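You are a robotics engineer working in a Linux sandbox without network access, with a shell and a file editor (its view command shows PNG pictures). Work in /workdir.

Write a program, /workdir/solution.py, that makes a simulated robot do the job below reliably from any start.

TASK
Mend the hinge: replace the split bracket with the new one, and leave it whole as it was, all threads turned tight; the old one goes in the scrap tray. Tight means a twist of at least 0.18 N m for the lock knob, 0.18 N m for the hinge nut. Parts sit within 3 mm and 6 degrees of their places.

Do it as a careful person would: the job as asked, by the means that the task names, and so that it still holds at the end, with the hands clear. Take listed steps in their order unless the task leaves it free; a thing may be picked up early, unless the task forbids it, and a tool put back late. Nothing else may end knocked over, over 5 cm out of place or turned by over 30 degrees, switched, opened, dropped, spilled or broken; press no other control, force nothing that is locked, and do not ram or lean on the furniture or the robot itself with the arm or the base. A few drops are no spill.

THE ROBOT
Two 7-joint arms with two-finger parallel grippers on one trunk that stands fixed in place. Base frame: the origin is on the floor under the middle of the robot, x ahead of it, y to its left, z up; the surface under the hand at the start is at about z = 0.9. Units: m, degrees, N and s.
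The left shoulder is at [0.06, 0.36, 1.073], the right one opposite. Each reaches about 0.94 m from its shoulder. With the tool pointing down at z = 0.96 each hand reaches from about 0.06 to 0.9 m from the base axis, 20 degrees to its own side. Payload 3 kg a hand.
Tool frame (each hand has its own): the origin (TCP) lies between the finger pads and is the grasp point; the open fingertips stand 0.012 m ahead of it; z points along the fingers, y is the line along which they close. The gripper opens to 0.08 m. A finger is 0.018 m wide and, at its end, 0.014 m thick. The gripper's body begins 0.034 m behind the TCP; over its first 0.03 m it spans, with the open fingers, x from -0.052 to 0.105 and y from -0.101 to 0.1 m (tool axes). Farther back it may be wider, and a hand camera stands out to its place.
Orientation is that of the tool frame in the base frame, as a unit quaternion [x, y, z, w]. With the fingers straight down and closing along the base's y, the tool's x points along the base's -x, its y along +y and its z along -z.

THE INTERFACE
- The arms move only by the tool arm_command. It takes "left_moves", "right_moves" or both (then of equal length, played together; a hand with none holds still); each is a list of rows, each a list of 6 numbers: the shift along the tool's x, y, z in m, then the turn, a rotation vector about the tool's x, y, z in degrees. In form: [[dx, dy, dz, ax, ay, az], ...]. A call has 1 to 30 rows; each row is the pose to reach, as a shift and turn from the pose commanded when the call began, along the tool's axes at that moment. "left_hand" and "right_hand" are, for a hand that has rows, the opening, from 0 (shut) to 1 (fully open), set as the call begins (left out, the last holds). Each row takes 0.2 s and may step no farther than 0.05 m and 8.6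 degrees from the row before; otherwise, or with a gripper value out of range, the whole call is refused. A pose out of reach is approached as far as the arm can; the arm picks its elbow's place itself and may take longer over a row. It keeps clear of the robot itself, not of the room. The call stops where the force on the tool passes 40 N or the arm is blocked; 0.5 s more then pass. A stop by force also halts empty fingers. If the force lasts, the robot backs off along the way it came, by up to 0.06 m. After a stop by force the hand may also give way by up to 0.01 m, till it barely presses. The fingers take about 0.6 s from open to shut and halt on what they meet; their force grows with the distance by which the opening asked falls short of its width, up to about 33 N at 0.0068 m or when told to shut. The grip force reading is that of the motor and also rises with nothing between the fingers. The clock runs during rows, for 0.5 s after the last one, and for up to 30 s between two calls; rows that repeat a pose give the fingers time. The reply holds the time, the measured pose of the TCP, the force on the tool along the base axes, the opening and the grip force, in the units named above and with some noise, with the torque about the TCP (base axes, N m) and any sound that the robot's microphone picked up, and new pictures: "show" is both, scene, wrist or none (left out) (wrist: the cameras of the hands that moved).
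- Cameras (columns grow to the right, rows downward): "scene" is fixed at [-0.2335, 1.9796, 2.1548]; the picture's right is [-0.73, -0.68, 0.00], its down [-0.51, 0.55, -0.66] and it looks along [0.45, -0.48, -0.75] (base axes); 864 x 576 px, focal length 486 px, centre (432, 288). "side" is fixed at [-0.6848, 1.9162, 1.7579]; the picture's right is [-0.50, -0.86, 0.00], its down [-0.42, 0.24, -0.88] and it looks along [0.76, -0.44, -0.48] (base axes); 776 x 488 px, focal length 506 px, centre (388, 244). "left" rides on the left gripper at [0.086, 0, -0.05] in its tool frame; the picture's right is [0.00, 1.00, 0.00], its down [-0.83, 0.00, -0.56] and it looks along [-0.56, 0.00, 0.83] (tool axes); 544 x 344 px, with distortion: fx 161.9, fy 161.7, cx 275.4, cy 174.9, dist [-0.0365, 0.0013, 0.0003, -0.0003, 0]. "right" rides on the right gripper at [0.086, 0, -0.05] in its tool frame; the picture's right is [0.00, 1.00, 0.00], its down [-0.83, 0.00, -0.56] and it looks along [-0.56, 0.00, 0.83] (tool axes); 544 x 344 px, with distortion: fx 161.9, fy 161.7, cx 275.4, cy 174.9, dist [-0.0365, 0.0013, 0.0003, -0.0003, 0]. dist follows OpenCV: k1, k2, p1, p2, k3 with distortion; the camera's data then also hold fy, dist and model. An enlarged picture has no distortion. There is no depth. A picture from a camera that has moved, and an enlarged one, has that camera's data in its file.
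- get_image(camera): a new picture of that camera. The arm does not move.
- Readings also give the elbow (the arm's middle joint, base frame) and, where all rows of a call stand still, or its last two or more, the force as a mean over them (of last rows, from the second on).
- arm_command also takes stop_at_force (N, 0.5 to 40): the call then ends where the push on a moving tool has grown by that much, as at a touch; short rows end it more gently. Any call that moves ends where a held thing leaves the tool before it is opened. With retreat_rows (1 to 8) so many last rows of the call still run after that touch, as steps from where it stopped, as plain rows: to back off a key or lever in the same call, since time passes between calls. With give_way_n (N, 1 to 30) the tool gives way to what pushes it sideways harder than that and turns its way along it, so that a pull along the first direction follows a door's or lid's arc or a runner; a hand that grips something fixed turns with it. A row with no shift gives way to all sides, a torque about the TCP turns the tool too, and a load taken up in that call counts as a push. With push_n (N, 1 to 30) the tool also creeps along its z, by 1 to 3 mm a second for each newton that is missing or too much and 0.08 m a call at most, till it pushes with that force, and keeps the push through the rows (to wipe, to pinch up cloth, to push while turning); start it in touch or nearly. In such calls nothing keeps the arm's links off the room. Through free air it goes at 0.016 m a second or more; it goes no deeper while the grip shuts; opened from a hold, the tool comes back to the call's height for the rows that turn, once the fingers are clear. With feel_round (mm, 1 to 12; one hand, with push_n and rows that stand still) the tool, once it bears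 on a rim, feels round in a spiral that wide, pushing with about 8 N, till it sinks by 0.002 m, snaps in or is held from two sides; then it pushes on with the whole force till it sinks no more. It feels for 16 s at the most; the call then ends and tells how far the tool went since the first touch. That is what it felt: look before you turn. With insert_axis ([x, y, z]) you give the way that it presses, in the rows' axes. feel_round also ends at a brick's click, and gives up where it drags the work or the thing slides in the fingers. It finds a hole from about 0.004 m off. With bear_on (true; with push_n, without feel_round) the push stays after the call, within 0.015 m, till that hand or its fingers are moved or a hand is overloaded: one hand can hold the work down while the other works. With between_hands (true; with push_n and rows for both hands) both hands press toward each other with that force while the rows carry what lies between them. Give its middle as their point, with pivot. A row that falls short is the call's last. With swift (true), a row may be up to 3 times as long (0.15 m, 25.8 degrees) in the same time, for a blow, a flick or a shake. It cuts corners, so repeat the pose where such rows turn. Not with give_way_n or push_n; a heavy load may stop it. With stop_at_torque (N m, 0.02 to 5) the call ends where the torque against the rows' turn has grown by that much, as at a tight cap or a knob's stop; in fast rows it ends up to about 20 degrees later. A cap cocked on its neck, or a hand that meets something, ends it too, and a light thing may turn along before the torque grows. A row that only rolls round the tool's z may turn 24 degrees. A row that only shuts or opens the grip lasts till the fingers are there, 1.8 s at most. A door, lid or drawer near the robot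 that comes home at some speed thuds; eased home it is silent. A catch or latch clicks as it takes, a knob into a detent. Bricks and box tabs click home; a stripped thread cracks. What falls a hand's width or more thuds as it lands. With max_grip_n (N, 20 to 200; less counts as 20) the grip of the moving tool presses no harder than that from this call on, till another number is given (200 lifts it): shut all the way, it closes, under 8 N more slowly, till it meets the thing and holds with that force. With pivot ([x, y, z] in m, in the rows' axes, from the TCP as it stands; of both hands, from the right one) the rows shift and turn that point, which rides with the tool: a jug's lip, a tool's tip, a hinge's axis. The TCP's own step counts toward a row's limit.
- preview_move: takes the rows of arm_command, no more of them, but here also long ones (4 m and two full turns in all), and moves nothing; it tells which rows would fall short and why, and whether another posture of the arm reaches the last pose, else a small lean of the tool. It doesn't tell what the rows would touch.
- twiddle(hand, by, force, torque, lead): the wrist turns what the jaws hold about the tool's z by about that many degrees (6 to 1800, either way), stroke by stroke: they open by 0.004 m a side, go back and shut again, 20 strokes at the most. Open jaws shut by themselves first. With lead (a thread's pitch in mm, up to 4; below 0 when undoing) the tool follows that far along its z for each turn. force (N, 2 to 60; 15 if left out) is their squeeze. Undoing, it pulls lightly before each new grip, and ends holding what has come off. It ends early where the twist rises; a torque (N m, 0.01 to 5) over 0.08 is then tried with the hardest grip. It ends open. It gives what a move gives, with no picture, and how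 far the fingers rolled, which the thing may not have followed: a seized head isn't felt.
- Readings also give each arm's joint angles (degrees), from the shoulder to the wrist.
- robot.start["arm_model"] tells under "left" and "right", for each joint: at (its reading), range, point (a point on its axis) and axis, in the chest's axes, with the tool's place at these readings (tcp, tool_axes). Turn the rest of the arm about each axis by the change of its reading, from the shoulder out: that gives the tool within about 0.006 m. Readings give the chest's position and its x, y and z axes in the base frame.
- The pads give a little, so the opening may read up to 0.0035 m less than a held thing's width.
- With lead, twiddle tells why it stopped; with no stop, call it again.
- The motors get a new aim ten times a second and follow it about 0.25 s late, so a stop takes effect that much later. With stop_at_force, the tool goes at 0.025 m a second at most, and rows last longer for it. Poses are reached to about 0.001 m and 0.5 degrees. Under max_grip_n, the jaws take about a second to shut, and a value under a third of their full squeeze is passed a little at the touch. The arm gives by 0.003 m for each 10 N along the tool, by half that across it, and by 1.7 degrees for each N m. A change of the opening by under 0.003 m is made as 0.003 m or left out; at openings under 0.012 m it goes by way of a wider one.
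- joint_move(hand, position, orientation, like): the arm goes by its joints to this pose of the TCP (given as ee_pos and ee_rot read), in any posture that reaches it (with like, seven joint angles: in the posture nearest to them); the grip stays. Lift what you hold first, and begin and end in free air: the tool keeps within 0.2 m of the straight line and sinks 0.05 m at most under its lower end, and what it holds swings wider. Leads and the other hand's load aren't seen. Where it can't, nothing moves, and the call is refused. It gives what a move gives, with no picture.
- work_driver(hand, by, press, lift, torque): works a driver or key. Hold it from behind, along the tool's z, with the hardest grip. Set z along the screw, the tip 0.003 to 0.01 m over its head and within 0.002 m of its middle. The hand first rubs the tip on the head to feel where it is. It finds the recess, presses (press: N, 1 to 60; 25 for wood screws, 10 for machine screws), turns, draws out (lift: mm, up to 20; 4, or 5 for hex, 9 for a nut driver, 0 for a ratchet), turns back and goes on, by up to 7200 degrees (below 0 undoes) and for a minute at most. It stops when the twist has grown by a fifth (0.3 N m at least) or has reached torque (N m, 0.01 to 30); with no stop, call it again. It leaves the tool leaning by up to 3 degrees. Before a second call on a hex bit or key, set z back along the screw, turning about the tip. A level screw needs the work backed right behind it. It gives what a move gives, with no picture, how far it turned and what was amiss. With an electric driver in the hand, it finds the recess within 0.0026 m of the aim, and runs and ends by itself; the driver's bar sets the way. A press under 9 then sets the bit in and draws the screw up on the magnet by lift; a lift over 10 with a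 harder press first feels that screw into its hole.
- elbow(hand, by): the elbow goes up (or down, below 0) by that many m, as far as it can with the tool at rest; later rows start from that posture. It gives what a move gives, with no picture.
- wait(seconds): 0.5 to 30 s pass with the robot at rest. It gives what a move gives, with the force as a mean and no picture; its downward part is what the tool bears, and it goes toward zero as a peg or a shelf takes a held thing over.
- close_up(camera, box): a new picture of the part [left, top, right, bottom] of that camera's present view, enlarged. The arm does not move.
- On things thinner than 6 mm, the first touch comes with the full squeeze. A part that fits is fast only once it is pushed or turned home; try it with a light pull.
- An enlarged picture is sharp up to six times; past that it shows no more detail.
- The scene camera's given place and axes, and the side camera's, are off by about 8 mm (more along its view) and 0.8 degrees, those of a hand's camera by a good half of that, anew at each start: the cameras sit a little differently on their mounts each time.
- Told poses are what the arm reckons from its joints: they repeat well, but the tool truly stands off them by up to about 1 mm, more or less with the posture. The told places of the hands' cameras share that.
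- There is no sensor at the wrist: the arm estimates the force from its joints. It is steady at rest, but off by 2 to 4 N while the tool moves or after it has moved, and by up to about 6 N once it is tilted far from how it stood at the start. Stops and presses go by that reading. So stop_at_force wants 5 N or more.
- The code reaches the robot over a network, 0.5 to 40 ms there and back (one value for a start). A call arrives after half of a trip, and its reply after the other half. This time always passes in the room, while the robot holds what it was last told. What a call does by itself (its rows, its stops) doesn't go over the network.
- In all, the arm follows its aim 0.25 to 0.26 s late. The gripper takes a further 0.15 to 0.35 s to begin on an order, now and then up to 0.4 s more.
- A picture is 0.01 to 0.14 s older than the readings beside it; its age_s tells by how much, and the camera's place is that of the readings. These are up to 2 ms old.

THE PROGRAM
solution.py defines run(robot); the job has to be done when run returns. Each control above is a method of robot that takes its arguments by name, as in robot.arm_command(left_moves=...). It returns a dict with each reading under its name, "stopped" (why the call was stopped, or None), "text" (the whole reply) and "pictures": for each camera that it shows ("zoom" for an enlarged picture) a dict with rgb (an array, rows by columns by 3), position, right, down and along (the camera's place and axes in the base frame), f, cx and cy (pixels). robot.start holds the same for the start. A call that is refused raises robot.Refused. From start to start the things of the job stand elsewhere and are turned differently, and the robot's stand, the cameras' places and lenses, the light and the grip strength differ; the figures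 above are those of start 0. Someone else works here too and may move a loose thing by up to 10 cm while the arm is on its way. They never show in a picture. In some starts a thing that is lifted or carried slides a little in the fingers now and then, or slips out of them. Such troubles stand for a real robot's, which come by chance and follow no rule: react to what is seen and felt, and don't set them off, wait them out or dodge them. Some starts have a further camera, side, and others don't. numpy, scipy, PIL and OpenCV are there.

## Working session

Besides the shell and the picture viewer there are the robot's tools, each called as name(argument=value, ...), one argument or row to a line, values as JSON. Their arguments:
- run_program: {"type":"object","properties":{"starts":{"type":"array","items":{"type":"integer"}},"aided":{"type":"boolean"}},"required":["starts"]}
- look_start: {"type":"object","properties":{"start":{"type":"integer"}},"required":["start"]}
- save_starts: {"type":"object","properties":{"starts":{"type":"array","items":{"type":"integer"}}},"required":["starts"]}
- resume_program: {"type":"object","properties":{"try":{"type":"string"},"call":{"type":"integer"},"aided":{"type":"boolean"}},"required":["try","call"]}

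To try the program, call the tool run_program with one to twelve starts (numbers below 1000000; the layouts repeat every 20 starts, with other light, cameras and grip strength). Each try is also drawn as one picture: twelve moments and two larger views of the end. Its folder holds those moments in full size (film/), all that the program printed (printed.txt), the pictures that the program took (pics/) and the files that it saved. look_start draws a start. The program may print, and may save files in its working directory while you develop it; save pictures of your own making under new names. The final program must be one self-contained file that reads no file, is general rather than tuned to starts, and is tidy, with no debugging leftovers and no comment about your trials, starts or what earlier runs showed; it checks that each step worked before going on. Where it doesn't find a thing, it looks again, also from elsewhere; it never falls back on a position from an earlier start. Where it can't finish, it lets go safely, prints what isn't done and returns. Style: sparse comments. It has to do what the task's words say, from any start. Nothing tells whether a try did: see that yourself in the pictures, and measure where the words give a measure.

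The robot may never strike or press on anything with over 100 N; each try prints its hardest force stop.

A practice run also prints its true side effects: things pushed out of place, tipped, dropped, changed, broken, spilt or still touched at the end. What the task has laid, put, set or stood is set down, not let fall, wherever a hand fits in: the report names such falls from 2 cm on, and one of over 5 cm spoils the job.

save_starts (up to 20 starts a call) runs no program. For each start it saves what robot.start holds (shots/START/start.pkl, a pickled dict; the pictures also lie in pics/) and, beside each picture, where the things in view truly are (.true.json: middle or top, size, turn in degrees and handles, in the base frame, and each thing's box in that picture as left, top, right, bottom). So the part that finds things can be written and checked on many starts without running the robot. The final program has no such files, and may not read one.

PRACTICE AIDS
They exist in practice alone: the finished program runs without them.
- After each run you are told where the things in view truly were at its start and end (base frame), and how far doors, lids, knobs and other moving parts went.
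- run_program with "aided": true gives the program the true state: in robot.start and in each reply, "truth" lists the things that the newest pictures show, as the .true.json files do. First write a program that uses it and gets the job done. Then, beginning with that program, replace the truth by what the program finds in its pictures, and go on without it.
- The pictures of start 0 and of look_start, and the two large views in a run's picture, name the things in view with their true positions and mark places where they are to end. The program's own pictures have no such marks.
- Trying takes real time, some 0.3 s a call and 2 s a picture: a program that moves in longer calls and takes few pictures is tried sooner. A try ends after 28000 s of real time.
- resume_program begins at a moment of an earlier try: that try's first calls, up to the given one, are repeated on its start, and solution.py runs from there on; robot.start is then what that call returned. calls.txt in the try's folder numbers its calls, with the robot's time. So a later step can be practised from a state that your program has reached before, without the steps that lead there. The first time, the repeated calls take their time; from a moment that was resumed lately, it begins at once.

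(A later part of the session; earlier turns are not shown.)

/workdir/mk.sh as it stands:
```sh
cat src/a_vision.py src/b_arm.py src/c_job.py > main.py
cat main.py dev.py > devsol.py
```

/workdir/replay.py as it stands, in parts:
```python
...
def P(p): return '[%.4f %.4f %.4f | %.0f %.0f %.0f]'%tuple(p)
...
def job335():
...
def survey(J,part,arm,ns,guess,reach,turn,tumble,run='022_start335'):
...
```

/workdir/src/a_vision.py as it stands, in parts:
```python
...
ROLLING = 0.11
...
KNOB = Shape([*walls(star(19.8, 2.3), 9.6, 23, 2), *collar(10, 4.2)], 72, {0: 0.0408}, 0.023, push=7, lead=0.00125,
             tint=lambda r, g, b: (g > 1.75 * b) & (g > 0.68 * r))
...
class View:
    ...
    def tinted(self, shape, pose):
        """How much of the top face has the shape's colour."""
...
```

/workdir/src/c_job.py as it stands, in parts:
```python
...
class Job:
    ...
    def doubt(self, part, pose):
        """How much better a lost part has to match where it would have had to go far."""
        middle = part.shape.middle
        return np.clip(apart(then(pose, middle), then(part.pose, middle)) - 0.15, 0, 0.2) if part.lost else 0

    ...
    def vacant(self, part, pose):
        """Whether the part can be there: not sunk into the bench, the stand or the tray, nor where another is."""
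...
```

```bash
cd /workdir && cat > rp3.py <<'EOF'
from replay import *
J=job335(); R,L=J.arms
for ns,reach,turn,tum in (((205,207,209),0.035,24,ROLLING),((213,215,217),0.015,6,ROLLING)):
    views,fits=survey(J,J.knob,R,ns,None,reach,turn,tum)
    k=0
    for s,p in sorted(fits,key=lambda i:-i[0]):
        if J.vacant(J.knob,p):
            print('   vacant %.2f'%s,P(p),'tint',np.round([v.tinted(KNOB,p) for v in views],2),'doubt',J.doubt(J.knob,p)); k+=1
            if k==3: break
EOF
time python3 rp3.py; cat mockall.sh; sed -n 1,80p mock.py
```

```text
(205, 207, 209) tool [0.5312 0.0328 1.0715 | 85 -0 -0]
   1.00 [0.5935 -0.0351 0.8924 | 169 -0 -0] tint [1. 1. 1.] vacant False low 0.8924
   1.00 [0.5935 -0.0350 0.8924 | 169 -0 -0] tint [1. 1. 1.] vacant False low 0.8924
   1.00 [0.5935 -0.0350 0.8924 | 170 -0 -0] tint [1. 1. 1.] vacant False low 0.8924
   vacant 0.93 [0.5937 -0.0351 0.9238 | -118 -0 180] tint [1. 1. 1.] doubt 0.0
   vacant 0.93 [0.5938 -0.0351 0.9238 | 169 0 180] tint [1. 1. 1.] doubt 0.0
   vacant 0.93 [0.5938 -0.0351 0.9238 | 169 -0 180] tint [1. 1. 1.] doubt 0.0
(213, 215, 217) tool [0.5557 -0.0295 1.0714 | 79 -0 0]
   0.98 [0.5936 -0.0342 0.8913 | -118 -0 -0] tint [0.83 1.   0.87] vacant False low 0.8913
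   0.98 [0.5936 -0.0342 0.8913 | -118 -0 -0] tint [0.83 1.   0.87] vacant False low 0.8913
   0.98 [0.5936 -0.0342 0.8913 | -118 -0 -0] tint [0.83 1.   0.87] vacant False low 0.8913
   vacant 0.94 [0.5936 -0.0343 0.9238 | -118 0 180] tint [0.74 0.81 0.75] doubt 0.0
   vacant 0.94 [0.5936 -0.0343 0.9238 | -118 0 180] tint [0.74 0.81 0.75] doubt 0.0
   vacant 0.94 [0.5936 -0.0343 0.9238 | -118 -0 180] tint [0.74 0.81 0.75] doubt 0.0
for s in "$@"; do echo $s; done | xargs -P 4 -I{} sh -c 'timeout 400 python3 mock.py 0 {} 2>&1 | tail -1 | cut -c1-190'
"""A crude stand-in for the robot, to catch logic errors."""
import sys,glob,json,pickle,time,importlib
import numpy as np, cv2
from scipy.spatial.transform import Rotation
import main as m
from main import at,then,inverse,axes,placed,posed,DOWN,apart,wrap,level,circle,slab,hull,star
class Refused(Exception): pass
GEO=dict(nut=[(circle(12.8),6,16,(215,160,50),[(0,3.3)])],knob=[(star(19.2,2.3),10.2,22.4,(230,200,30),[])],
 cheek=[(hull(circle(23),circle(15,116)),0,8,(210,50,50),[(0,4.2),(58,3.2),(116,3.2)])],spacer=[(slab(-43,43,13,5),0,22,(30,60,140),[(-29,3.5),(29,3.5)])],
 handle=[(m.HEAD_LINE,3,17,(90,90,95),[(0,4.5)]),(slab(-170,-40,11,3),0,20,(200,200,200),[])],ring=[(circle(21.8),0,8,(230,230,220),[(0,4.5)])],
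 old=[(m.BRACKET_LINE,0,28,(25,25,30),[(0,4.5),(58,3.5),(116,3.5)])],new=[(m.BRACKET_LINE,0,28,(30,30,35),[(0,4.5),(58,3.7),(116,3.7)])],
 tray=[(slab(-123.5,123.5,48.5,8),29.9,30,(130,140,150),[])])
SH=dict(nutA=m.NUT,nutB=m.NUT,knob=m.KNOB,cheek=m.CHEEK,spacer=m.SPACER,handle=m.HANDLE,ring=m.RING,old=m.SPLIT_BRACKET,new=m.BRACKET,tray=m.TRAY)
SEAT=dict(nutA=at(.058,0,.078),nutB=at(.116,0,.078),knob=at(z=.078),cheek=at(z=.07),spacer=at(.087,0,.048),handle=at(z=.053),ring=at(z=.048),old=at(z=.02),new=at(z=.02))
class Robot:
    Refused=Refused
    def __init__(s,st,trouble=0):
        s.rng=np.random.default_rng(st); s.trouble=trouble; T={}
        for f in glob.glob(f'shots/{st%20}/pics/*.true.json'):
            for t in json.load(open(f))['things']: T[t['name']]=t
        d=pickle.load(open(f'shots/{st%20}/start.pkl','rb')); s.lens={k:v for k,v in d['pictures']['left'].items() if k!='rgb'}
        sp=T['spacer block']['centre']; s.H=at(sp[0],sp[1]-.087,.9,90)
        s.P={k:then(s.H,v) for k,v in SEAT.items()}
        b=T['bracket']; s.P['new']=then(at(*b['centre'][:2],.9,b['yaw']+180),at(-.077)); s.P['tray']=s.H+at(-.065,-.35)
        s.depth=dict(nutA=.006,nutB=.006,knob=.006)
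        s.A={a:dict(p=np.array(d[a+'_ee_pos']),R=DOWN.copy(),w=.08,held=None,M=0,mount=np.r_[s.rng.normal(0,.003,3),s.rng.normal(0,.005,3)]) for a in ('left','right')}
        for a in s.A.values(): a['cp']=a['p'].copy()
        s.t=0; s.n=0; s.pics=0; s.ev=[]; s.start=s.reply(); s.start['pictures']={a:s.render(a,dict(s.lens),(544,344)) for a in s.A}
    def reply(s,stopped=None,text=''):
        o=dict(stopped=stopped,text=text,time_s=s.t)
        for n,a in s.A.items():
            o[n+'_ee_pos']=a['p']+s.rng.normal(0,1e-4,3); o[n+'_ee_rot']=Rotation.from_matrix(a['R']).as_quat(); o[n+'_grip_width']=a['w']; o[n+'_moment']=[0,0,a['M']+s.rng.normal(0,.05)]; o[n+'_force']=[0,0,0]; o[n+'_joint angles']=[0,0,a.get('j3',0),100,0,80,0]
        return o
    def joint_move(s,hand,position,orientation,like):
        a=s.A[hand]; a['p']=np.array(position); a['cp']=a['p'].copy(); a['R']=Rotation.from_quat(orientation).as_matrix(); a['j3']=0; s.ev.append('JM'); return s.reply()
    def tool(s,a): return posed(a['p'],a['R']@DOWN)
    def render(s,n,lens,size):
        a=s.A[n]; lens['rgb']=np.zeros((8,8,3)); v=m.View(lens,s.tool(a),a['mount']); im=np.full((size[1],size[0],3),(70,60,50),'u1'); L=[]
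        for k,p in s.P.items():
            for g in GEO[k.rstrip('AB')]: L.append((0 if k=='tray' else p[2]+g[2]/1000,k,p,g))
        for _,k,p,(line,z0,z1,col,hs) in sorted(L,key=lambda x:x[0]):
            if ((then(p,SH[k].middle)[:3]-v.eye)@v.axes[:,2])<.05: continue
            line=np.array(line,float); line=np.vstack([np.linspace(x,y,max(2,int(np.linalg.norm(x-y)/8))) for x,y in zip(line,np.roll(line,-1,0))])
            pr=lambda l,z:np.clip(v.project(placed(p,np.c_[l,np.full(len(l),z)]/1000))*16,-3e4,3e4).astype('i4')
            lo,hi=pr(line,z0),pr(line,z1)
            for i in range(len(lo)): cv2.fillPoly(im,[np.array([lo[i-1],lo[i],hi[i],hi[i-1]])],[c*(.55 if z0!=21 else .9) for c in col],cv2.LINE_AA,4)
            cv2.fillPoly(im,[hi],col,cv2.LINE_AA,4)
            for x,r in hs: cv2.fillPoly(im,[pr(circle(r,x),z1)],(100,90,80) if k in('old','new') else (10,10,10),cv2.LINE_AA,4)
            if k=='new':
                for x in (136.8,160): cv2.polylines(im,[pr(np.array([[x,-14],[x,14]]),28)],False,(90,90,90),1,cv2.LINE_AA,4)
        lens['rgb']=np.clip(im+s.rng.normal(0,2,im.shape),0,255).astype('u1'); s.pics+=1; s.last=lens['rgb']; return lens
    def get_image(s,camera): return dict(s.reply(),pictures={camera:s.render(camera,dict(s.lens),(544,344))})
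    def close_up(s,camera,box):
        l,t,r,b=box; assert 0<=l<r<=544 and 0<=t<b<=344,box
        z=min(544/(r-l),346/(b-t)); L=s.lens; cx,cy=(l+r)/2,(t+b)/2
        return dict(s.reply(),pictures=dict(zoom=s.render(camera,dict(f=L['f']*z,cx=272+(L['cx']-cx)*z,cy=173+(L['cy']-cy)*z),(544,346))))
    def floor(s,k,p):
        q=then(inverse(s.H),p)
        if k in SEAT:
            e=then(inverse(SEAT[k]),q)
            if np.linalg.norm(e[:2])<.002 and (SH[k].repeat<180 or abs(wrap(e[3]*360/SH[k].repeat))<3): return .9+SEAT[k][2]+(.006 if k in s.depth else 0)
            if np.linalg.norm(e[:2])<.012: return .986
        e=then(inverse(s.P['tray']),p,SH[k].middle)
        return .904 if abs(e[0])<.12 and abs(e[1])<.045 else .9
    def drop(s,a):
        k=a['held'][0]; a['held']=None
        if s.depth.get(k,0)>0: return
        z=s.floor(k,s.P[k])
        if z==.986: s.P[k][0]-=.05; z=.9
        if s.P[k][2]-z>.004: s.ev.append('fall %s %.3f'%(k,s.P[k][2]-z))
        s.P[k]=level(s.P[k],z)
    def arm_command(s,**kw):
        n='left' if 'left_moves' in kw else 'right'; a=s.A[n]; rows=np.array(kw[n+'_moves']); s.n+=1
        if not 1<=len(rows)<=30: raise Refused('rows %d'%len(rows))
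        d=np.diff(np.vstack([np.zeros(6),rows]),axis=0); sw=3 if kw.get('swift') else 1
        for r in d:
            if np.linalg.norm(r[:3])>.05*sw or np.linalg.norm(r[3:])>(24.001 if np.abs(r[3:5]).max()<1e-9 and np.linalg.norm(r[:3])<.0005 else 8.6*sw): s.ev.append('REFUSED %s'%r); raise Refused('step')
        if n+'_hand' in kw:
            w=kw[n+'_hand']*.08
            if w>0:
real	0m30.737s
user	0m54.586s
sys	0m0.510s
```

```bash
cd /workdir && sh mk.sh && time sh mockall.sh 15 16 0 10; for s in 3 5 13 15; do (timeout 400 python3 mock.py 0.15 $s 2>&1 | tail -2 | cut -c1-220) & done; wait; cat exp_drop.py
```

```text
10 t 798 calls 427 pics 112 cpu 81 ok out:R inn:R loc:L hin:L' spa:L' han:L' fri:L' spl:R new:L0.09' fri:L spa:L' han:L' hin:L' loc:L inn:L out:L []
0 t 795 calls 418 pics 110 cpu 81 ok out:R inn:R loc:L hin:L' spa:L' han:L' fri:L' spl:R new:L0.11' fri:L spa:L' han:L' hin:L' loc:L inn:L out:L []
15 t 829 calls 464 pics 118 cpu 85 ok out:R inn:R loc:R hin:R spa:R han:R fri:R spl:R new:L' fri:R spa:R han:R' hin:R loc:R inn:R out:R []
16 t 821 calls 454 pics 122 cpu 100 ok out:L inn:L loc:L hin:L' spa:L' han:L' fri:L' spl:R new:L' fri:L spa:L' han:L' hin:L' loc:L inn:L out:L []
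15 t 829 calls 464 pics 118 cpu 97 ok out:R inn:R loc:R hin:R spa:R han:R fri:R spl:R new:L' fri:R spa:R han:R' hin:R loc:R inn:R out:R []
5 t 838 calls 450 pics 118 cpu 99 ok out:R inn:R loc:R hin:R spa:R han:R fri:R spl:R new:R0.11' new:L' fri:R spa:R han:R' hin:R loc:R inn:R out:R []
13 t 870 calls 480 pics 117 cpu 100 ok out:L inn:R loc:L hin:L' spa:L' han:R fri:R spl:R new:L' fri:R spa:L' han:L' hin:L' loc:L inn:L out:L []
3 t 884 calls 496 pics 139 cpu 174 ok out:L inn:L loc:L hin:L' spa:L' han:L' fri:L' spl:R new:L new:L' new:L' fri:L spa:L' han:L' hin:L' hin:L' loc:L inn:L out:L ['the hinge cheek slipped out of the', "the new bracket is


# ---- practice only: let parts fall on purpose, to exercise the recovery ----
class Dropper(Spy):
    def __init__(s, r):
        Spy.__init__(s, r); s.J = None; s.done = set(); s.left = s.cur = None
        s.rng = np.random.default_rng(int(1e4 * abs(sum(r.start['left_ee_pos']) + sum(r.start['right_ee_pos']))) + SEED)
    def arm_command(s, **kw):
        n = 'left' if 'left_moves' in kw else 'right'
        arm = s.J and s.J.arm
        if not arm or not arm.load or S['step'] in s.done or not any(w in S['step'] for w in WHEN): return Spy.arm_command(s, **kw)
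        if s.left is None or s.cur != S['step']:
            s.cur = S['step']; s.left = s.rng.uniform(0.05, 0.42) if S['step'].startswith('fit') else s.rng.uniform(0.02, 0.13)
            if s.rng.random() > CHANCE: s.done.add(S['step']); s.left = None; return Spy.arm_command(s, **kw)
        if 'stop_at_torque' in kw or np.abs(np.array(kw[n + '_moves'])[:, :3]).max() < 0.004: return Spy.arm_command(s, **kw)
        rows = np.array(kw[n + '_moves']); run = np.cumsum(np.linalg.norm(np.diff(np.vstack([np.zeros(6), rows]), axis=0)[:, :3], axis=1))
        if run[-1] < s.left:
            s.left -= run[-1]; return Spy.arm_command(s, **kw)
        i = int(np.searchsorted(run, s.left)); prev = rows[i - 1] if i else np.zeros(6); r0 = run[i - 1] if i else 0
        last = prev + (rows[i] - prev) * (s.left - r0) / (run[i] - r0)
        Spy.arm_command(s, **{n + '_moves': [*rows[:i].tolist(), last.tolist()]})
        Spy.arm_command(s, **{n + '_moves': [[0] * 6], n + '_hand': 0.9})
        o = Spy.arm_command(s, **{n + '_moves': [[0, 0, -0.001, 0, 0, 0]] * 6}); o = dict(o, stopped='the held thing left the tool')
        s.done.add(S['step']); s.left = None; arm.read(o)
        s.get_image(camera='scene'); t1 = S['truth']; s.get_image(camera=n); S['truth'] = S['truth'] + t1
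        p = arm.load_pose(); q = then(inverse(arm.hinge), p)
        nm = {'new bracket': 'bracket'}.get(arm.load.name, arm.load.name.replace('inner ', '').replace('outer ', ''))
        c = [t for t in S['truth'] if t['name'] == nm]
        if nm == 'hinge nut':
            other = [x for x in s.J.nuts if x is not arm.load][0]; c = [t for t in c if apart(np.array(t['centre']), other.pose) > 0.006]
        log('DROP', arm.load.name, 'at', np.round(q[:3] * 1000), '->', *([np.round(placed(inverse(arm.hinge), np.array(c[0]['centre'])) * 1000), 'yaw', c[0]['yaw'], 'tilt', c[0]['tilt']] if c else ['unseen']))
        return o
_guesses = Job.guesses
Job.guesses = lambda j, part: islice(_guesses(j, part), 30 if part.pose is None else GUESSES)
def probe(J, spy):
    out = []
    for part in (J.nuts[0], J.knob):
        arm = J.use_for(part.pose); yaws = []
        turn = 72 * round((arm.easy_yaw(part.pose) - part.pose[3]) / 72) + 0
        tool = at(*J.seat(part)[:2], J.seat(part)[2] + part.shape.rise, part.pose[3] + turn)
        arm.travel(raised(tool, TRAVEL)); arm.go_exactly(tool + at(z=0.04), opening=0.06)
        for torque in (0.2, None):
            arm.see(); log('PROBE', part.name, true_of(part.name, J.seat(part))); yaws.append(true_of(part.name, J.seat(part)).split('yaw')[-1].split()[0])
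            if not torque: break
            arm.go_exactly(tool)
            o = spy.r.twiddle(hand=arm.name, by=40, torque=torque, lead=part.shape.lead * 1000); S['n'] += 1
            log('PROBE', o['stopped'], '|', o['text'][:420].replace('\n', ' ')); arm.read(o); arm.aim = arm.pose.copy()
            arm.grip(0.06); arm.go(tool + at(z=0.04))
        out.append('>'.join(yaws))
    return ' '.join(out)
def run(robot):
    spy = Dropper(robot); J = spy.J = Job(spy); out = []
    while J.steps and not J.steps[0][0].startswith(STOP):
        name, step, a = J.steps[0]; S['ev'] = []
        try:
            J.persist(step, *a); res = 'ok%d' % len(S['ev'])
        except Unfinished as e:
            res = 'FAIL'; log('FAIL', e)
            if a and a[0].lost: a[0].pose = level(a[0].pose, 0.89)
            if a: J.strays.pop(a[0], None)
            if J.arm.load: J.arm.load = None; J.arm.grip(0.06)
        except Exception:
            res = 'CRASH'; log(traceback.format_exc())
        log('RESULT', name, res, S['ev']); J.steps.pop(0)
        if res != 'ok0': out.append(name[0] + '-' + name.split()[-1][:4] + ':' + res)
        if res[:2] != 'ok': break
    else:
        if PROBE: out.append(probe(J, spy))
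    J.clear_hands(); print('t %.0f' % S['t'], *out)
real	1m40.846s
user	3m1.775s
sys	0m0.883s
```

```bash
cd /workdir && cp -r src src_bak6 && (cat devsol.py exp_drop.py; echo "SEED=11; WHEN=('take off the lock','take off the outer'); STOP='none'; GUESSES=30; CHANCE=1; PROBE=False") > solution.py && python3 -c "import solution"
```

```text
(no output)
```

run_program(
  starts=[15,13,10,0],
  aided=true,
)

```text
start 15: the program ran to its end; ended at 1356 s after 802 calls; force stops 0; side effects: none; picture: runs/023_start15/film.png
truly, at the start (base frame, m): bracket middle [0.57, 0.301, 0.914], turned 40.0 degrees; friction ring middle [0.655, -0.09, 0.952], turned -90.0 degrees; spacer block middle [0.655, -0.003, 0.959], turned -90.0 degrees; handle arm middle [0.655, -0.163, 0.963], turned -90.0 degrees; hinge cheek middle [0.655, -0.036, 0.974], turned -90.0 degrees; lock knob middle [0.655, -0.091, 0.99], turned -90.0 degrees; hinge nut middle [0.655, -0.032, 0.986], turned -90.0 degrees; hinge nut middle [0.655, 0.026, 0.986], turned -90.0 degrees; split bracket middle [0.655, -0.013, 0.934], turned -90.0 degrees; hinge scrap top [0.59, -0.44, 0.904], turned -90.0 degrees; scrap tray middle [0.59, -0.44, 0.915], turned -90.0 degrees; cracked cart bracket middle [0.83, 0.201, 0.919], turned -82.0 degrees; hinge stand middle [0.655, -0.035, 0.943], turned -90.0 degrees; burred long bolt middle [0.83, 0.39, 0.906], turned 5.0 degrees; sanding block middle [0.82, -0.35, 0.915], turned -10.0 degrees; centre punch middle [0.798, 0.45, 0.906], turned -10.0 degrees
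truly, at the end (base frame, m): bracket middle [0.655, -0.014, 0.934], turned -90.0 degrees; friction ring middle [0.655, -0.091, 0.952], turned -89.0 degrees; spacer block middle [0.656, -0.004, 0.959], turned -90.0 degrees; handle arm middle [0.655, -0.164, 0.963], turned -90.0 degrees; hinge cheek middle [0.655, -0.036, 0.974], turned -90.0 degrees; lock knob middle [0.654, -0.091, 0.989], turned -148.0 degrees; hinge nut middle [0.655, -0.032, 0.986], turned -5.0 degrees; hinge nut middle [0.655, 0.026, 0.986], turned -158.0 degrees; split bracket middle [0.591, -0.441, 0.918], turned -90.0 degrees; hinge scrap top [0.59, -0.44, 0.904], turned -90.0 degrees; vice screw bar middle [0.412, 0.725, 0.952], turned to 0.0 degrees (shut 0.0, open 200.0); vice jaw middle [0.523, 0.725, 0.977], slid to 0.0 (shut 0.0, open 0.08); scrap tray middle [0.59, -0.44, 0.915], turned -90.0 degrees
truly, parts that move: vice screw bar turns from 0 (shut) to 200 (open) degrees: 0 at the start, 0 to 0 on the way, 0 at the end; vice jaw slides from 0 (shut) to 80 (open) mm: 0 at the start, 0 to 0 on the way, 0 at the end
Mishap: the outer hinge nut slipped out of the fingers.
Mishap: the lock knob slipped out of the fingers.
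Mishap: the fingers missed the lock knob.
Mishap: the outer hinge nut slipped out of the fingers.
t 1356 t-nut:ok1 t-nut:ok1 t-knob:ok5 t-arm:ok1 f-nut:ok2

start 13: the program ran to its end; ended at 1280 s after 737 calls; force stops 0; side effects: none; picture: runs/023_start13/film.png
truly, at the start (base frame, m): bracket middle [0.596, 0.352, 0.914], turned -66.0 degrees; friction ring middle [0.655, -0.04, 0.952], turned -90.0 degrees; spacer block middle [0.655, 0.047, 0.959], turned -90.0 degrees; handle arm middle [0.655, -0.113, 0.963], turned -90.0 degrees; hinge cheek middle [0.655, 0.014, 0.974], turned -90.0 degrees; lock knob middle [0.655, -0.041, 0.99], turned -90.0 degrees; hinge nut middle [0.655, 0.018, 0.986], turned -90.0 degrees; hinge nut middle [0.655, 0.076, 0.986], turned -90.0 degrees; split bracket middle [0.655, 0.037, 0.934], turned -90.0 degrees; hinge scrap top [0.59, -0.39, 0.904], turned -90.0 degrees; scrap tray middle [0.59, -0.39, 0.915], turned -90.0 degrees; sanding block middle [0.82, -0.3, 0.915], turned -10.0 degrees; black filler strip middle [0.85, -0.196, 0.907], turned 9.0 degrees; black filler strip middle [0.85, -0.174, 0.907], turned 6.0 degrees; hinge stand middle [0.655, 0.015, 0.943], turned -90.0 degrees; pale plywood board middle [0.85, -0.163, 0.903], turned -90.0 degrees
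truly, at the end (base frame, m): bracket middle [0.655, 0.037, 0.934], turned -90.0 degrees; friction ring middle [0.655, -0.04, 0.952], turned -90.0 degrees; spacer block middle [0.654, 0.047, 0.959], turned -90.0 degrees; handle arm middle [0.654, -0.114, 0.963], turned -90.0 degrees; hinge cheek middle [0.655, 0.013, 0.974], turned -90.0 degrees; lock knob middle [0.655, -0.039, 0.989], turned 100.0 degrees; hinge nut middle [0.655, 0.018, 0.986], turned -10.0 degrees; hinge nut middle [0.655, 0.076, 0.986], turned -151.0 degrees; split bracket middle [0.592, -0.39, 0.918], turned -90.0 degrees; hinge scrap top [0.59, -0.39, 0.904], turned -90.0 degrees; vice screw bar middle [0.412, 0.775, 0.952], turned to 0.0 degrees (shut 0.0, open 200.0); vice jaw middle [0.523, 0.775, 0.977], slid to 0.0 (shut 0.0, open 0.08); scrap tray middle [0.59, -0.39, 0.915], turned -90.0 degrees
truly, parts that move: vice screw bar turns from 0 (shut) to 200 (open) degrees: 0 at the start, 0 to 0 on the way, 0 at the end; vice jaw slides from 0 (shut) to 80 (open) mm: 0 at the start, 0 to 0 on the way, 0 at the end
Mishap: the outer hinge nut slipped out of the fingers.
Mishap: out of reach.
Mishap: the lock knob slipped out of the fingers.
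Mishap: the new bracket isn't where it was.
t 1280 t-nut:ok3 t-knob:ok5 g-fell:ok1 f-brac:ok1 f-nut:ok1

start 10: the program ran to its end; ended at 1174 s after 700 calls; force stops 0; side effects: none; picture: runs/023_start10/film.png
truly, at the start (base frame, m): bracket middle [0.494, 0.295, 0.914], turned 45.0 degrees; spacer block middle [0.555, 0.047, 0.959], turned -90.0 degrees; handle arm middle [0.555, -0.114, 0.963], turned -90.0 degrees; hinge cheek middle [0.555, 0.014, 0.974], turned -90.0 degrees; lock knob middle [0.555, -0.042, 0.99], turned -90.0 degrees; hinge nut middle [0.555, 0.018, 0.986], turned -90.0 degrees; hinge nut middle [0.555, 0.076, 0.986], turned -90.0 degrees; split bracket middle [0.555, 0.037, 0.934], turned -90.0 degrees; hinge scrap top [0.49, -0.39, 0.904], turned -90.0 degrees; hinge stand middle [0.555, 0.015, 0.943], turned -90.0 degrees; scrap tray middle [0.49, -0.39, 0.915], turned -90.0 degrees; sanding block middle [0.72, -0.3, 0.915], turned -10.0 degrees; cracked cart bracket middle [0.73, 0.251, 0.919], turned -82.0 degrees; black filler strip middle [0.75, -0.196, 0.907], turned 9.0 degrees; black filler strip middle [0.75, -0.174, 0.907], turned 6.0 degrees; black filler strip middle [0.75, -0.152, 0.907], turned 3.0 degrees
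truly, at the end (base frame, m): bracket middle [0.555, 0.037, 0.934], turned -90.0 degrees; friction ring middle [0.555, -0.04, 0.952], turned -90.0 degrees; spacer block middle [0.555, 0.047, 0.959], turned -90.0 degrees; handle arm middle [0.555, -0.114, 0.963], turned -90.0 degrees; hinge cheek middle [0.555, 0.013, 0.974], turned -90.0 degrees; lock knob middle [0.554, -0.041, 0.989], turned -157.0 degrees; hinge nut middle [0.555, 0.018, 0.986], turned 5.0 degrees; hinge nut middle [0.555, 0.076, 0.986], turned -165.0 degrees; split bracket middle [0.491, -0.391, 0.918], turned -90.0 degrees; hinge scrap top [0.49, -0.39, 0.904], turned -90.0 degrees; vice jaw middle [0.423, 0.775, 0.977], slid to 0.0 (shut 0.0, open 0.08); scrap tray middle [0.49, -0.39, 0.915], turned -90.0 degrees; vice screw bar middle [0.312, 0.775, 0.952], turned to 0.0 degrees (shut 0.0, open 200.0); centre punch middle [0.698, 0.5, 0.906], turned -10.0 degrees
truly, parts that move: vice jaw slides from 0 (shut) to 80 (open) mm: 0 at the start, 0 to 0 on the way, 0 at the end; vice screw bar turns from 0 (shut) to 200 (open) degrees: 0 at the start, 0 to 0 on the way, 0 at the end
Mishap: the outer hinge nut slipped out of the fingers.
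Mishap: the lock knob slipped out of the fingers.
Mishap: the lock knob isn't where it was.
t 1174 t-nut:ok1 t-knob:ok3

start 0: the program ran to its end; ended at 966 s after 486 calls; force stops 0; side effects: hinge knob on the floor; picture: runs/023_start0/film.png
truly, at the start (base frame, m): bracket middle [0.543, 0.311, 0.914], turned -132.0 degrees; friction ring middle [0.605, -0.04, 0.952], turned -90.0 degrees; spacer block middle [0.605, 0.047, 0.959], turned -90.0 degrees; handle arm middle [0.605, -0.113, 0.963], turned -90.0 degrees; hinge cheek middle [0.605, 0.014, 0.974], turned -90.0 degrees; lock knob middle [0.605, -0.041, 0.99], turned -90.0 degrees; hinge nut middle [0.605, 0.018, 0.986], turned -90.0 degrees; hinge nut middle [0.605, 0.076, 0.986], turned -90.0 degrees; split bracket middle [0.605, 0.037, 0.934], turned -90.0 degrees; hinge scrap top [0.54, -0.39, 0.904], turned -90.0 degrees; hinge stand middle [0.605, 0.015, 0.943], turned -90.0 degrees; scrap tray middle [0.54, -0.39, 0.915], turned -90.0 degrees; sanding block middle [0.77, -0.3, 0.915], turned -10.0 degrees; black filler strip middle [0.8, -0.196, 0.907], turned 9.0 degrees; black filler strip middle [0.8, -0.174, 0.907], turned 6.0 degrees; black filler strip middle [0.8, -0.152, 0.907], turned 3.0 degrees
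truly, at the end (base frame, m): bracket middle [0.543, 0.311, 0.914], turned -132.0 degrees; friction ring middle [0.605, -0.04, 0.952], turned -90.0 degrees; spacer block middle [0.605, 0.047, 0.959], turned -90.0 degrees; handle arm middle [0.605, -0.113, 0.963], turned -90.0 degrees; hinge cheek middle [0.605, 0.014, 0.974], turned -90.0 degrees; lock knob middle [0.354, -0.002, 0.02], turned -90.0 degrees; split bracket middle [0.605, 0.037, 0.934], turned -90.0 degrees; hinge scrap top [0.54, -0.39, 0.904], turned -90.0 degrees; vice screw bar middle [0.362, 0.775, 0.952], turned to 0.0 degrees (shut 0.0, open 200.0); vice jaw middle [0.473, 0.775, 0.977], slid to 0.0 (shut 0.0, open 0.08); scrap tray middle [0.54, -0.39, 0.915], turned -90.0 degrees
truly, parts that move: vice screw bar turns from 0 (shut) to 200 (open) degrees: 0 at the start, 0 to 0 on the way, 0 at the end; vice jaw slides from 0 (shut) to 80 (open) mm: 0 at the start, 0 to 0 on the way, 0 at the end; welder switch turns from -25 (shut) to 25 (open) degrees: -25 at the start, -25 to -25 on the way, -25 at the end
Mishap: the outer hinge nut slipped out of the fingers.
Mishap: the lock knob slipped out of the fingers.
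Mishap: the fingers missed the lock knob.
Mishap: the lock knob slipped out of the fingers.
t 966 t-nut:ok2 t-knob:FAIL
```

```bash
cd /workdir; cat lg.py | head -20; ls runs/023_start0; python3 lg.py 023_start0 0 400 170 | grep -n -i -E "DROP|RESULT|mishap|FAIL|examine|survey|roll|turn_up|rake" | head -60
```

```text
import sys,re
d,a,b=sys.argv[1],int(sys.argv[2]),int(sys.argv[3]); n=0; w=int(sys.argv[4]) if len(sys.argv)>4 else 200
for l in open(f'runs/{d}/log.txt'):
    m=re.match(r'  #(\d+)',l)
    if m: n=int(m[1])
    if a<=n<=b and 'picture' not in l and not l.startswith('HINGE'):
        l=l.strip()
        l=re.sub(r'stopped in row (\d+) \(\w+ hand\): the ',r'!\1 ',l); l=re.sub(r'(?<![\d.])-?0\.0(?![\d])','0',l); l=re.sub(r'\.0(?=[,\] ])','',l)
        l=re.sub(r'(?<![\d.])0\.(\d\d\d)(\d)',r'\1.\2',l); l=re.sub(r'(?<![\d.])1\.(\d\d\d)(\d)',r'1\1.\2',l)
        l=re.sub(r'#(\d+) \d+s',r'#\1',l); l=l.replace(', ',' ').replace("'",'').replace('  ',' ').replace('force on the tool','F').replace('changed by as much as','asked')
        print(l[:w])
calls.txt
data.pkl
film
film.png
log.txt
pics
printed.txt
solution.py
29:RESULT find the hinge ok0 []
34:EXAMINE new bracket ok [492.0 253.8 900.3 | 48.1 0 0] guess [490.9 252.5 900.3 | 47.9 0 0] mid [543.2 310.9 914.3] TRUE [0.543 0.311 0.914] yaw -132 tilt 0
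35:RESULT find the new bracket ok0 []
42:EXAMINE scrap tray ok [542.2 -391.5 900.4 | -90 0 0] guess [540.5 -393.3 900.3 | -89.1 0 0] mid [ 542.2 -391.5 915.4] TRUE [0.54 -0.39 0.915] yaw -90 tilt 0
43:RESULT find the scrap tray ok0 []
79:DROP outer hinge nut at [116.  6. 110.] -> [ 95. 129.  8.] yaw -138 tilt 180
80:MISHAP the outer hinge nut slipped out of the fingers
88:EXAMINE outer hinge nut ok [476.9 056.4 900.4 | 178.6 0 0] guess [598.9 076.3 1009.9 | -153.1 0 0] mid [476.9 056.4 908.4] TRUE [0.476 0.056 0.908] yaw -138 tilt 180
94:EXAMINE outer hinge nut ok [476.4 056.1 916.4 | -30 0 180] guess [476.9 056.4 900.4 | 178.6 0 0] mid [476.4 056.1 908.4] TRUE [0.476 0.056 0.908] yaw -138 tilt 180
96:TURN_UP outer hinge nut [476.4 056.1 916.4 | -30 0 180]
129:EXAMINE outer hinge nut ok [459.6 091.7 900.4 | -165 0 0] guess [460.0 088.8 903.0 | -14.1 0 0] mid [459.6 091.7 908.4] TRUE [0.46 0.091 0.908] yaw 105 tilt 0
135:EXAMINE outer hinge nut ok [459.5 091.8 900.4 | -150 0 0] guess [459.6 091.7 900.4 | -165 0 0] mid [459.5 091.8 908.4] TRUE [0.46 0.091 0.908] yaw 105 tilt 0
158:RESULT take off the outer hinge nut ok2 [#88 outer hinge nut slipped out of fingers #105 turn]
205:RESULT take off the inner hinge nut ok0 []
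246:DROP lock knob at [ 0. 39. 94.] -> [ 12. 127. 11.] yaw 34 tilt 180
247:MISHAP the lock knob slipped out of the fingers
255:EXAMINE lock knob ok [476.7 -027.5 923.3 | -73.7 0 180] guess [566.4 -038.9 994.7 | 89.6 0 0] mid [ 476.7 -027.5 911.8] TRUE [0.478 -0.027 0.911] yaw 34 tilt 180
261:EXAMINE lock knob ok [477.4 -027.6 923.3 | -73.8 0 180] guess [476.7 -027.5 923.3 | -73.7 0 180] mid [ 477.4 -027.6 911.8] TRUE [0.478 -0.027 0.911] yaw 34 tilt 180
263:TURN_UP lock knob [477.4 -027.6 923.3 | -73.8 0 180]
286:MISHAP the fingers missed the lock knob
293:EXAMINE lock knob ok [458.4 030.8 900.3 | 129.3 0 0] guess [460.1 010.4 924.3 | -161.7 0 0] mid [458.4 030.8 911.8] TRUE [0.46 0.031 0.911] yaw 21 tilt 0
299:EXAMINE lock knob ok [458.6 030.7 900.3 | -86.7 0 0] guess [458.4 030.8 900.3 | 129.3 0 0] mid [458.6 030.7 911.8] TRUE [0.46 0.031 0.911] yaw 21 tilt 0
313:MISHAP the lock knob slipped out of the fingers
320:EXAMINE lock knob 0.47- guess [458.2 029.6 994.3 | -86.8 0 0] TRUE [0.354 -0.002 0.02] yaw -90 tilt 90
326:EXAMINE lock knob 0.41- guess [505.1 020.6 900.3 | 90 0 0] TRUE [0.354 -0.002 0.02] yaw -90 tilt 90
332:EXAMINE lock knob ok [456.4 161.9 949.3 | 120.2 26 144.3] guess [505.1 200.6 900.3 | 90 0 0] mid [464.3 161.7 940.9] TRUE [0.354 -0.002 0.02] yaw -90 tilt 90
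338:EXAMINE lock knob 0.28- guess [456.4 161.9 949.3 | 120.2 26 144.3] TRUE [0.354 -0.002 0.02] yaw -90 tilt 90
344:EXAMINE lock knob 0.43- guess [505.1 -159.4 900.3 | 90 0 0] TRUE [0.354 -0.002 0.02] yaw -90 tilt 90
350:EXAMINE lock knob 0.32- guess [705.1 020.6 900.3 | 90 0 0] TRUE [0.354 -0.002 0.02] yaw -90 tilt 90
356:EXAMINE lock knob 0.29- guess [705.1 200.6 900.3 | 90 0 0] TRUE [0.354 -0.002 0.02] yaw -90 tilt 90
363:EXAMINE lock knob 0.39- guess [705.1 -159.4 900.3 | 90 0 0] TRUE [0.354 -0.002 0.02] yaw -90 tilt 90
371:EXAMINE lock knob 0.33- guess [505.1 380.6 900.3 | 90 0 0] TRUE [0.354 -0.002 0.02] yaw -90 tilt 90
378:EXAMINE lock knob 0.18- guess [505.1 -339.4 900.3 | 90 0 0] TRUE [0.354 -0.002 0.02] yaw -90 tilt 90
386:EXAMINE lock knob 0.31- guess [705.1 380.6 900.3 | 90 0 0] TRUE [0.354 -0.002 0.02] yaw -90 tilt 90
394:EXAMINE lock knob 0.24- guess [705.1 -339.4 900.3 | 90 0 0] TRUE [0.354 -0.002 0.02] yaw -90 tilt 90
```

View /workdir/runs/023_start0/film.png

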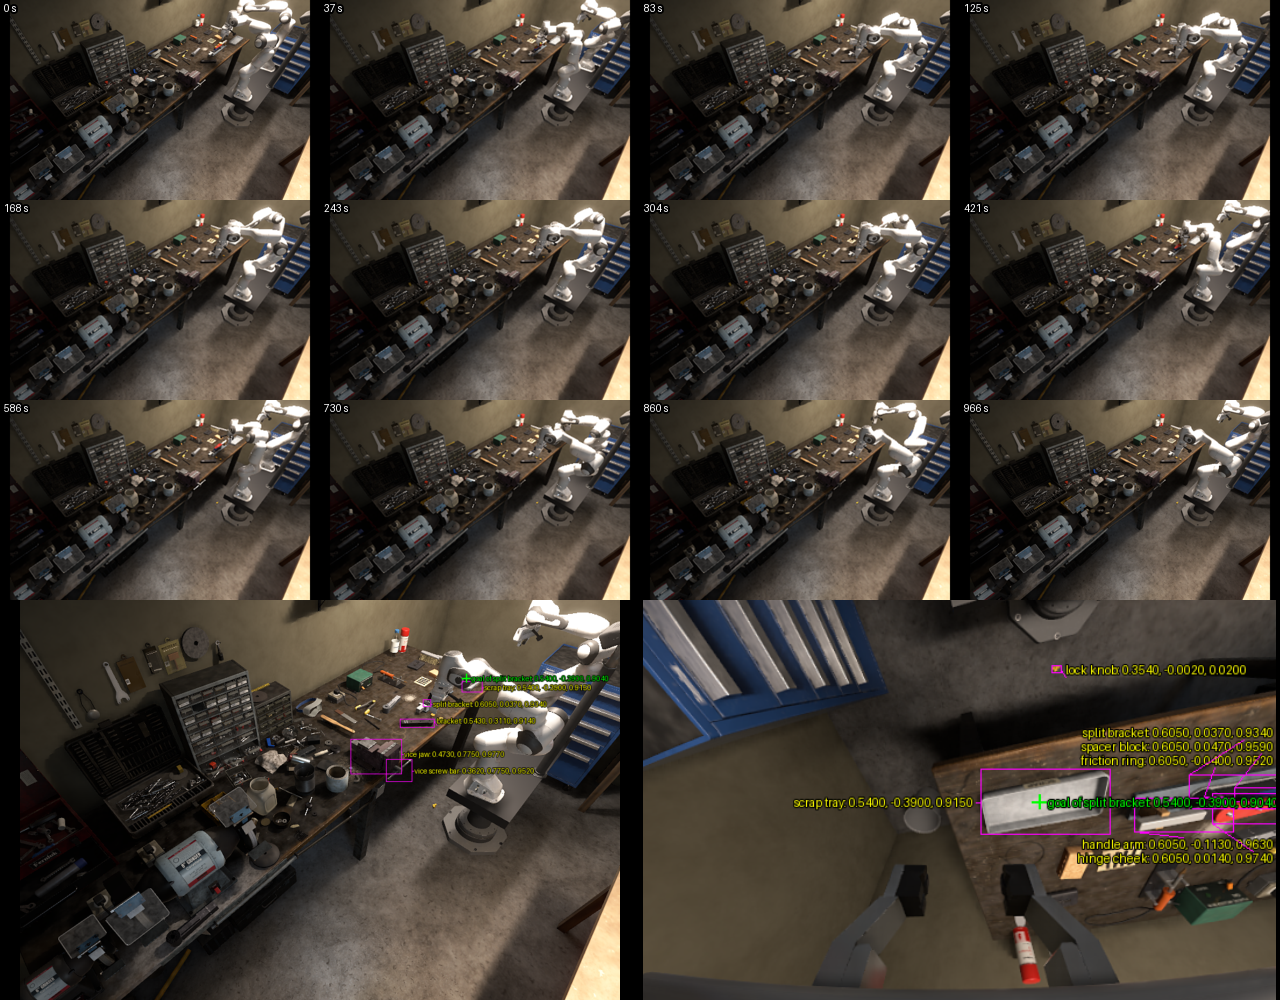

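```bash
cd /workdir && python3 lg.py 023_start0 263 314 190
```

```text
#263 l 23r [0 0 45 0 0 0] {force: 8} -> [478.5 -027.4 914.7 | -44.2 0.1 0.3] w52.9 F [-1 1 2] M-0.05 J34,9,-4
#264 l 1r [0 0 0 0 0 0] {hand: 0} -> [478.6 -027.4 914.6 | -44.2 0.1 0.3] w40.7 F [-1 1 2] M-0.06 J33,9,-4
#265 l 2r [0 0 -35 0 0 0] -> [478.5 -027.3 949.7 | -44.2 0.1 0.3] w40.7 F [0 -1 1] M-0.24 J33,9,-3
#266 l 3r [0 0 -59 0 0 0] -> [477.7 -027.1 1008.4 | -44.3 0.1 0.3] w40.7 F [0 0 0] M-0.18 J33,10,-2
#267 l 6r [39 15.6 0 0 0 46.2] -> [460.1 011.0 1008.6 | -89.8 -0.1 0.2] w40.7 F [2 1 1] M-0.04 J29,11,0
#268 l 6r [0 0 74 0 0 0] -> [460.8 010.7 934.5 | -90.3 -0.2 0.3] w40.7 F [0 1 2] M0.03 J29,11,-2
#269 l 13r [0 0 24 0 0 0] {force: 7} -> [460.9 011.0 915.6 | -90.3 -0.2 0.3] w40.9 F [0 0 2] M0.17 J29,11,-3 !13 F changed
PRESS gap 000.8 load [461.0 011.0 901.1 | -90.3 -0.2 0.3] goal [460.1 010.6 900.3 | -90 0 0]
#270 l 1r [0 0 0 0 0 0] {hand: 0.6} -> [460.9 011.0 915.5 | -90.3 -0.2 0.3] w47.9 F [0 0 2] M0.18 J29,11,-3
#271 l 7r [-4 0 -4.5 0 54 0] -> [461.1 006.6 920.4 | -89.7 53.9 0.6] w47.9 F [-1 0 3] M-0.24 J47,6,-32
#272 l 1r [0 0 0 0 0 0] {hand: 0} -> [461.1 006.7 920.4 | -89.8 53.9 0.6] w40.7 F [-1 1 3] M-0.24 J47,6,-32
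#273 l 1r [12.1 0 -8.8 0 0 0] -> [461.1 007.1 934.5 | -89.8 53.9 0.6] w40.7 F [-1 1 0] M-0.39 J47,6,-32
#274 l 10r [4 0 -2.9 0 -79 0] -> [460.3 007.1 939.8 | -90.7 -24.7 0.4] w40.7 F [-2 0 2] M0.14 J21,18,41
#275 l 2r [5.3 0 11.3 0 0 0] -> [461.1 006.9 930.5 | -90.7 -25 0.7] w40.7 F [-1 0 8] M0.14 J21,18,42
TURNED [460.1 010.4 924.3 | -161.7 -58.2 -111.2] w 040.7
#276 l 1r [0 0 0 0 0 0] {hand: 0.6} -> [461.2 007.0 930.7 | -90.6 -25 0.6] w47.7 F [1 0 1] M0.14 J21,18,42
#277 l 10r [-13.2 0 10 0 79 0] -> [461.2 -009.4 924.4 | -89.7 54 0.9] w47.7 F [0 1 1] M-0.13 J48,6,-32
#278 l 1r [0 0 0 0 0 0] {hand: 0} -> [461.1 -009.3 924.4 | -89.7 54 0.9] w0 F [0 1 1] M-0.12 J48,6,-32
MISHAP the fingers missed the lock knob
#279 l 1r [0 0 0 0 0 0] {hand: 0.15} -> [461.1 -009.3 924.4 | -89.7 54 0.9] w12.1 F [0 1 1] M-0.14 J48,6,-32
#280 l 4r [109.9 0 -79.8 0 0 0] -> [460.3 -009.6 1059.7 | -90 53.9 0.7] w12.1 F [0 0 1] M-0.06 J49,6,-32
#281 l 9r [20.1 0 10.2 -45 -40.4 88.2] {swift: 1} -> [459.9 010.9 1070.0 | 173.6 0.2 0] w12.1 F [1 0 2] M-0.07 J38,3,0
#283 l 8r [0 0 0 0 0 -100] {swift: 1} -> [460.2 011.1 1070.0 | -86.5 0 0.2] w12.1 F [0 1 1] M0.06 J35,6,0
#285 l 8r [0 0 0 0 0 -100] {swift: 1} -> [460.2 010.9 1070.0 | 13.6 -0.4 0.2] w12.1 F [-2 1 2] M0.04 J31,9,0
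ANY 1.02 [458.4 030.8 900.3 | 129.3 0 0] flat 0.98
EXAMINE lock knob ok [458.4 030.8 900.3 | 129.3 0 0] guess [460.1 010.4 924.3 | -161.7 0 0] mid [458.4 030.8 911.8] TRUE [0.46 0.031 0.911] yaw 21 tilt 0
#287 l 9r [-2.4 15.1 0 0 0 148.8] {swift: 1} -> [459.7 026.1 1070.2 | -135.7 0.1 0.3] w12.1 F [-1 0 2] M0.01 J34,5,0
#288 l 5r [3.3 -3.9 0 0 0 49.6] {swift: 1} -> [458.8 031.1 1070.2 | 175.1 0.1 -0.1] w12.1 F [2 1 2] M-0.03 J35,4,0
#290 l 8r [0 0 0 0 0 -100] {swift: 1} -> [458.6 030.9 1070.2 | -84.9 0.1 0.5] w12.1 F [1 1 1] M0.00 J30,8,0
#292 l 8r [0 0 0 0 0 -100] {swift: 1} -> [458.8 031.1 1070.3 | 15.2 -0.3 0.2] w12.1 F [-2 1 3] M-0.02 J25,13,1
ANY 0.95 [458.6 030.7 900.3 | -86.7 0 0] flat 0.91
EXAMINE lock knob ok [458.6 030.7 900.3 | -86.7 0 0] guess [458.4 030.8 900.3 | 129.3 0 0] mid [458.6 030.7 911.8] TRUE [0.46 0.031 0.911] yaw 21 tilt 0
#294 l 8r [-0.1 -0.1 10.3 0 0 102.1] {swift: 1} -> [458.4 031.3 1059.8 | -87 0 0.3] w12.1 F [-1 2 3] M0.21 J29,10,0
TAKE lock knob left [0 0 0] [458.6 030.7 900.3 | -86.7 0 0]
SIGHT lock knob 0.88 [458.6 030.9 900.3 | -86.7 0 0] was [458.6 030.7 900.3 | -86.7 0 0] mid [458.6 030.9 911.8] TRUE [0.46 0.031 0.911] yaw 21 tilt 0
#296 l 8r [0.2 0 111.7 0 0 0] {hand: 0.66} -> [459.3 031.5 948.0 | -87 0.2 0.3] w53.3 F [-2 1 2] M0.11 J29,10,-1
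#297 l 2r [-0.5 -0.8 -0.3 0.3 -0.2 -0.3] -> [458.5 030.3 948.3 | -86.7 -0.2 0] w53.3 F [-2 1 1] M0.09 J29,10,-1
#298 l 2r [0.6 0.1 0 0 0.2 0] -> [458.5 031.3 948.2 | -86.7 -0.2 0] w53.3 F [-2 1 1] M0.07 J28,10,-1
SIGHT lock knob 0.88 [458.4 030.6 900.3 | -86.9 0 0] was [458.6 030.9 900.3 | -86.7 0 0] mid [458.4 030.6 911.8] TRUE [0.46 0.031 0.911] yaw 21 tilt 0
#300 l 1r [-0.3 -0.2 0 0 0 0.2] -> [458.5 031.2 948.1 | -86.7 -0.2 0] w53.3 F [-2 1 1] M0.06 J28,10,-1
#301 l 13r [0 0 25 0 0 0] {force: 8} -> [458.4 031.2 923.0 | -86.7 -0.2 0] w53.3 F [0 0 1] M0.09 J28,10,-2
#302 l 1r [0 0 0 0 0 0] {hand: 0} -> [458.4 031.1 923.0 | -86.7 -0.2 0] w40.9 F [0 0 1] M0.08 J28,10,-2
#303 l 3r [0 0 -35 0 0 0] {force: 15} -> [458.3 030.9 958.4 | -86.7 -0.2 0] w40.9 F [0 0 0] M-0.24 J28,10,0
HOLD lock knob True 0.81 [001.7 -000.1 -023.3 | -0.1 0 0] was [000.0 000.0 -023.0 | 0 0 0] mid [458.3 029.2 946.6] TRUE [0.46 0.031 0.947] yaw 21 tilt 0
#305 l 3r [0 0 -59.3 0 0 0] -> [458.3 031.2 1017.6 | -86.7 0.2 -0.3] w31 F [1 1 0] M-0.08 J28,11,0 !3 held thing left the tool;
MISHAP the lock knob slipped out of the fingers
#306 l 1r [0 0 0 0 0 0] {hand: 0.54} -> [458.2 031.2 1017.5 | -86.7 0.2 -0.3] w42.8 F [0 1 0] M-0.08 J28,11,0 heard: thud thud
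#307 l 1r [0.1 -0.2 -42.4 0 0 0] -> [458.4 031.2 1059.9 | -86.7 0.1 -0.2] w42.8 F [-1 0 0] M0.12 J28,11,1
#308 l 8r [-1.6 -0.3 -10.3 -0.4 0.1 98] {swift: 1} -> [458.0 029.1 1070.3 | 175.2 0 -0.1] w42.8 F [1 0 2] M0.00 J31,8,0
#310 l 8r [0 0 0 0 0 -100] {swift: 1} -> [458.2 029.4 1070.2 | -84.9 0.2 0.3] w42.8 F [-1 -1 2] M0.04 J27,12,0
#312 l 8r [0 0 0 0 0 -100] {swift: 1} -> [458.6 029.8 1070.3 | 15.2 0.1 -0.2] w42.8 F [0 -2 2] M-0.01 J22,16,1
ANY 0.53 [388.9 057.9 919.7 | 77.5 32.1 66.8] flat 0.47
EXAMINE lock knob 0.47- guess [458.2 029.6 994.3 | -86.8 0 0] TRUE [0.354 -0.002 0.02] yaw -90 tilt 90
#314 l 9r [-35.1 -17.2 0 0 0 161.7] {swift: 1} -> [496.1 022.1 1070.5 | -146.9 0 0] w42.8 F [-1 1 1] M-0.01 J24,13,0
```

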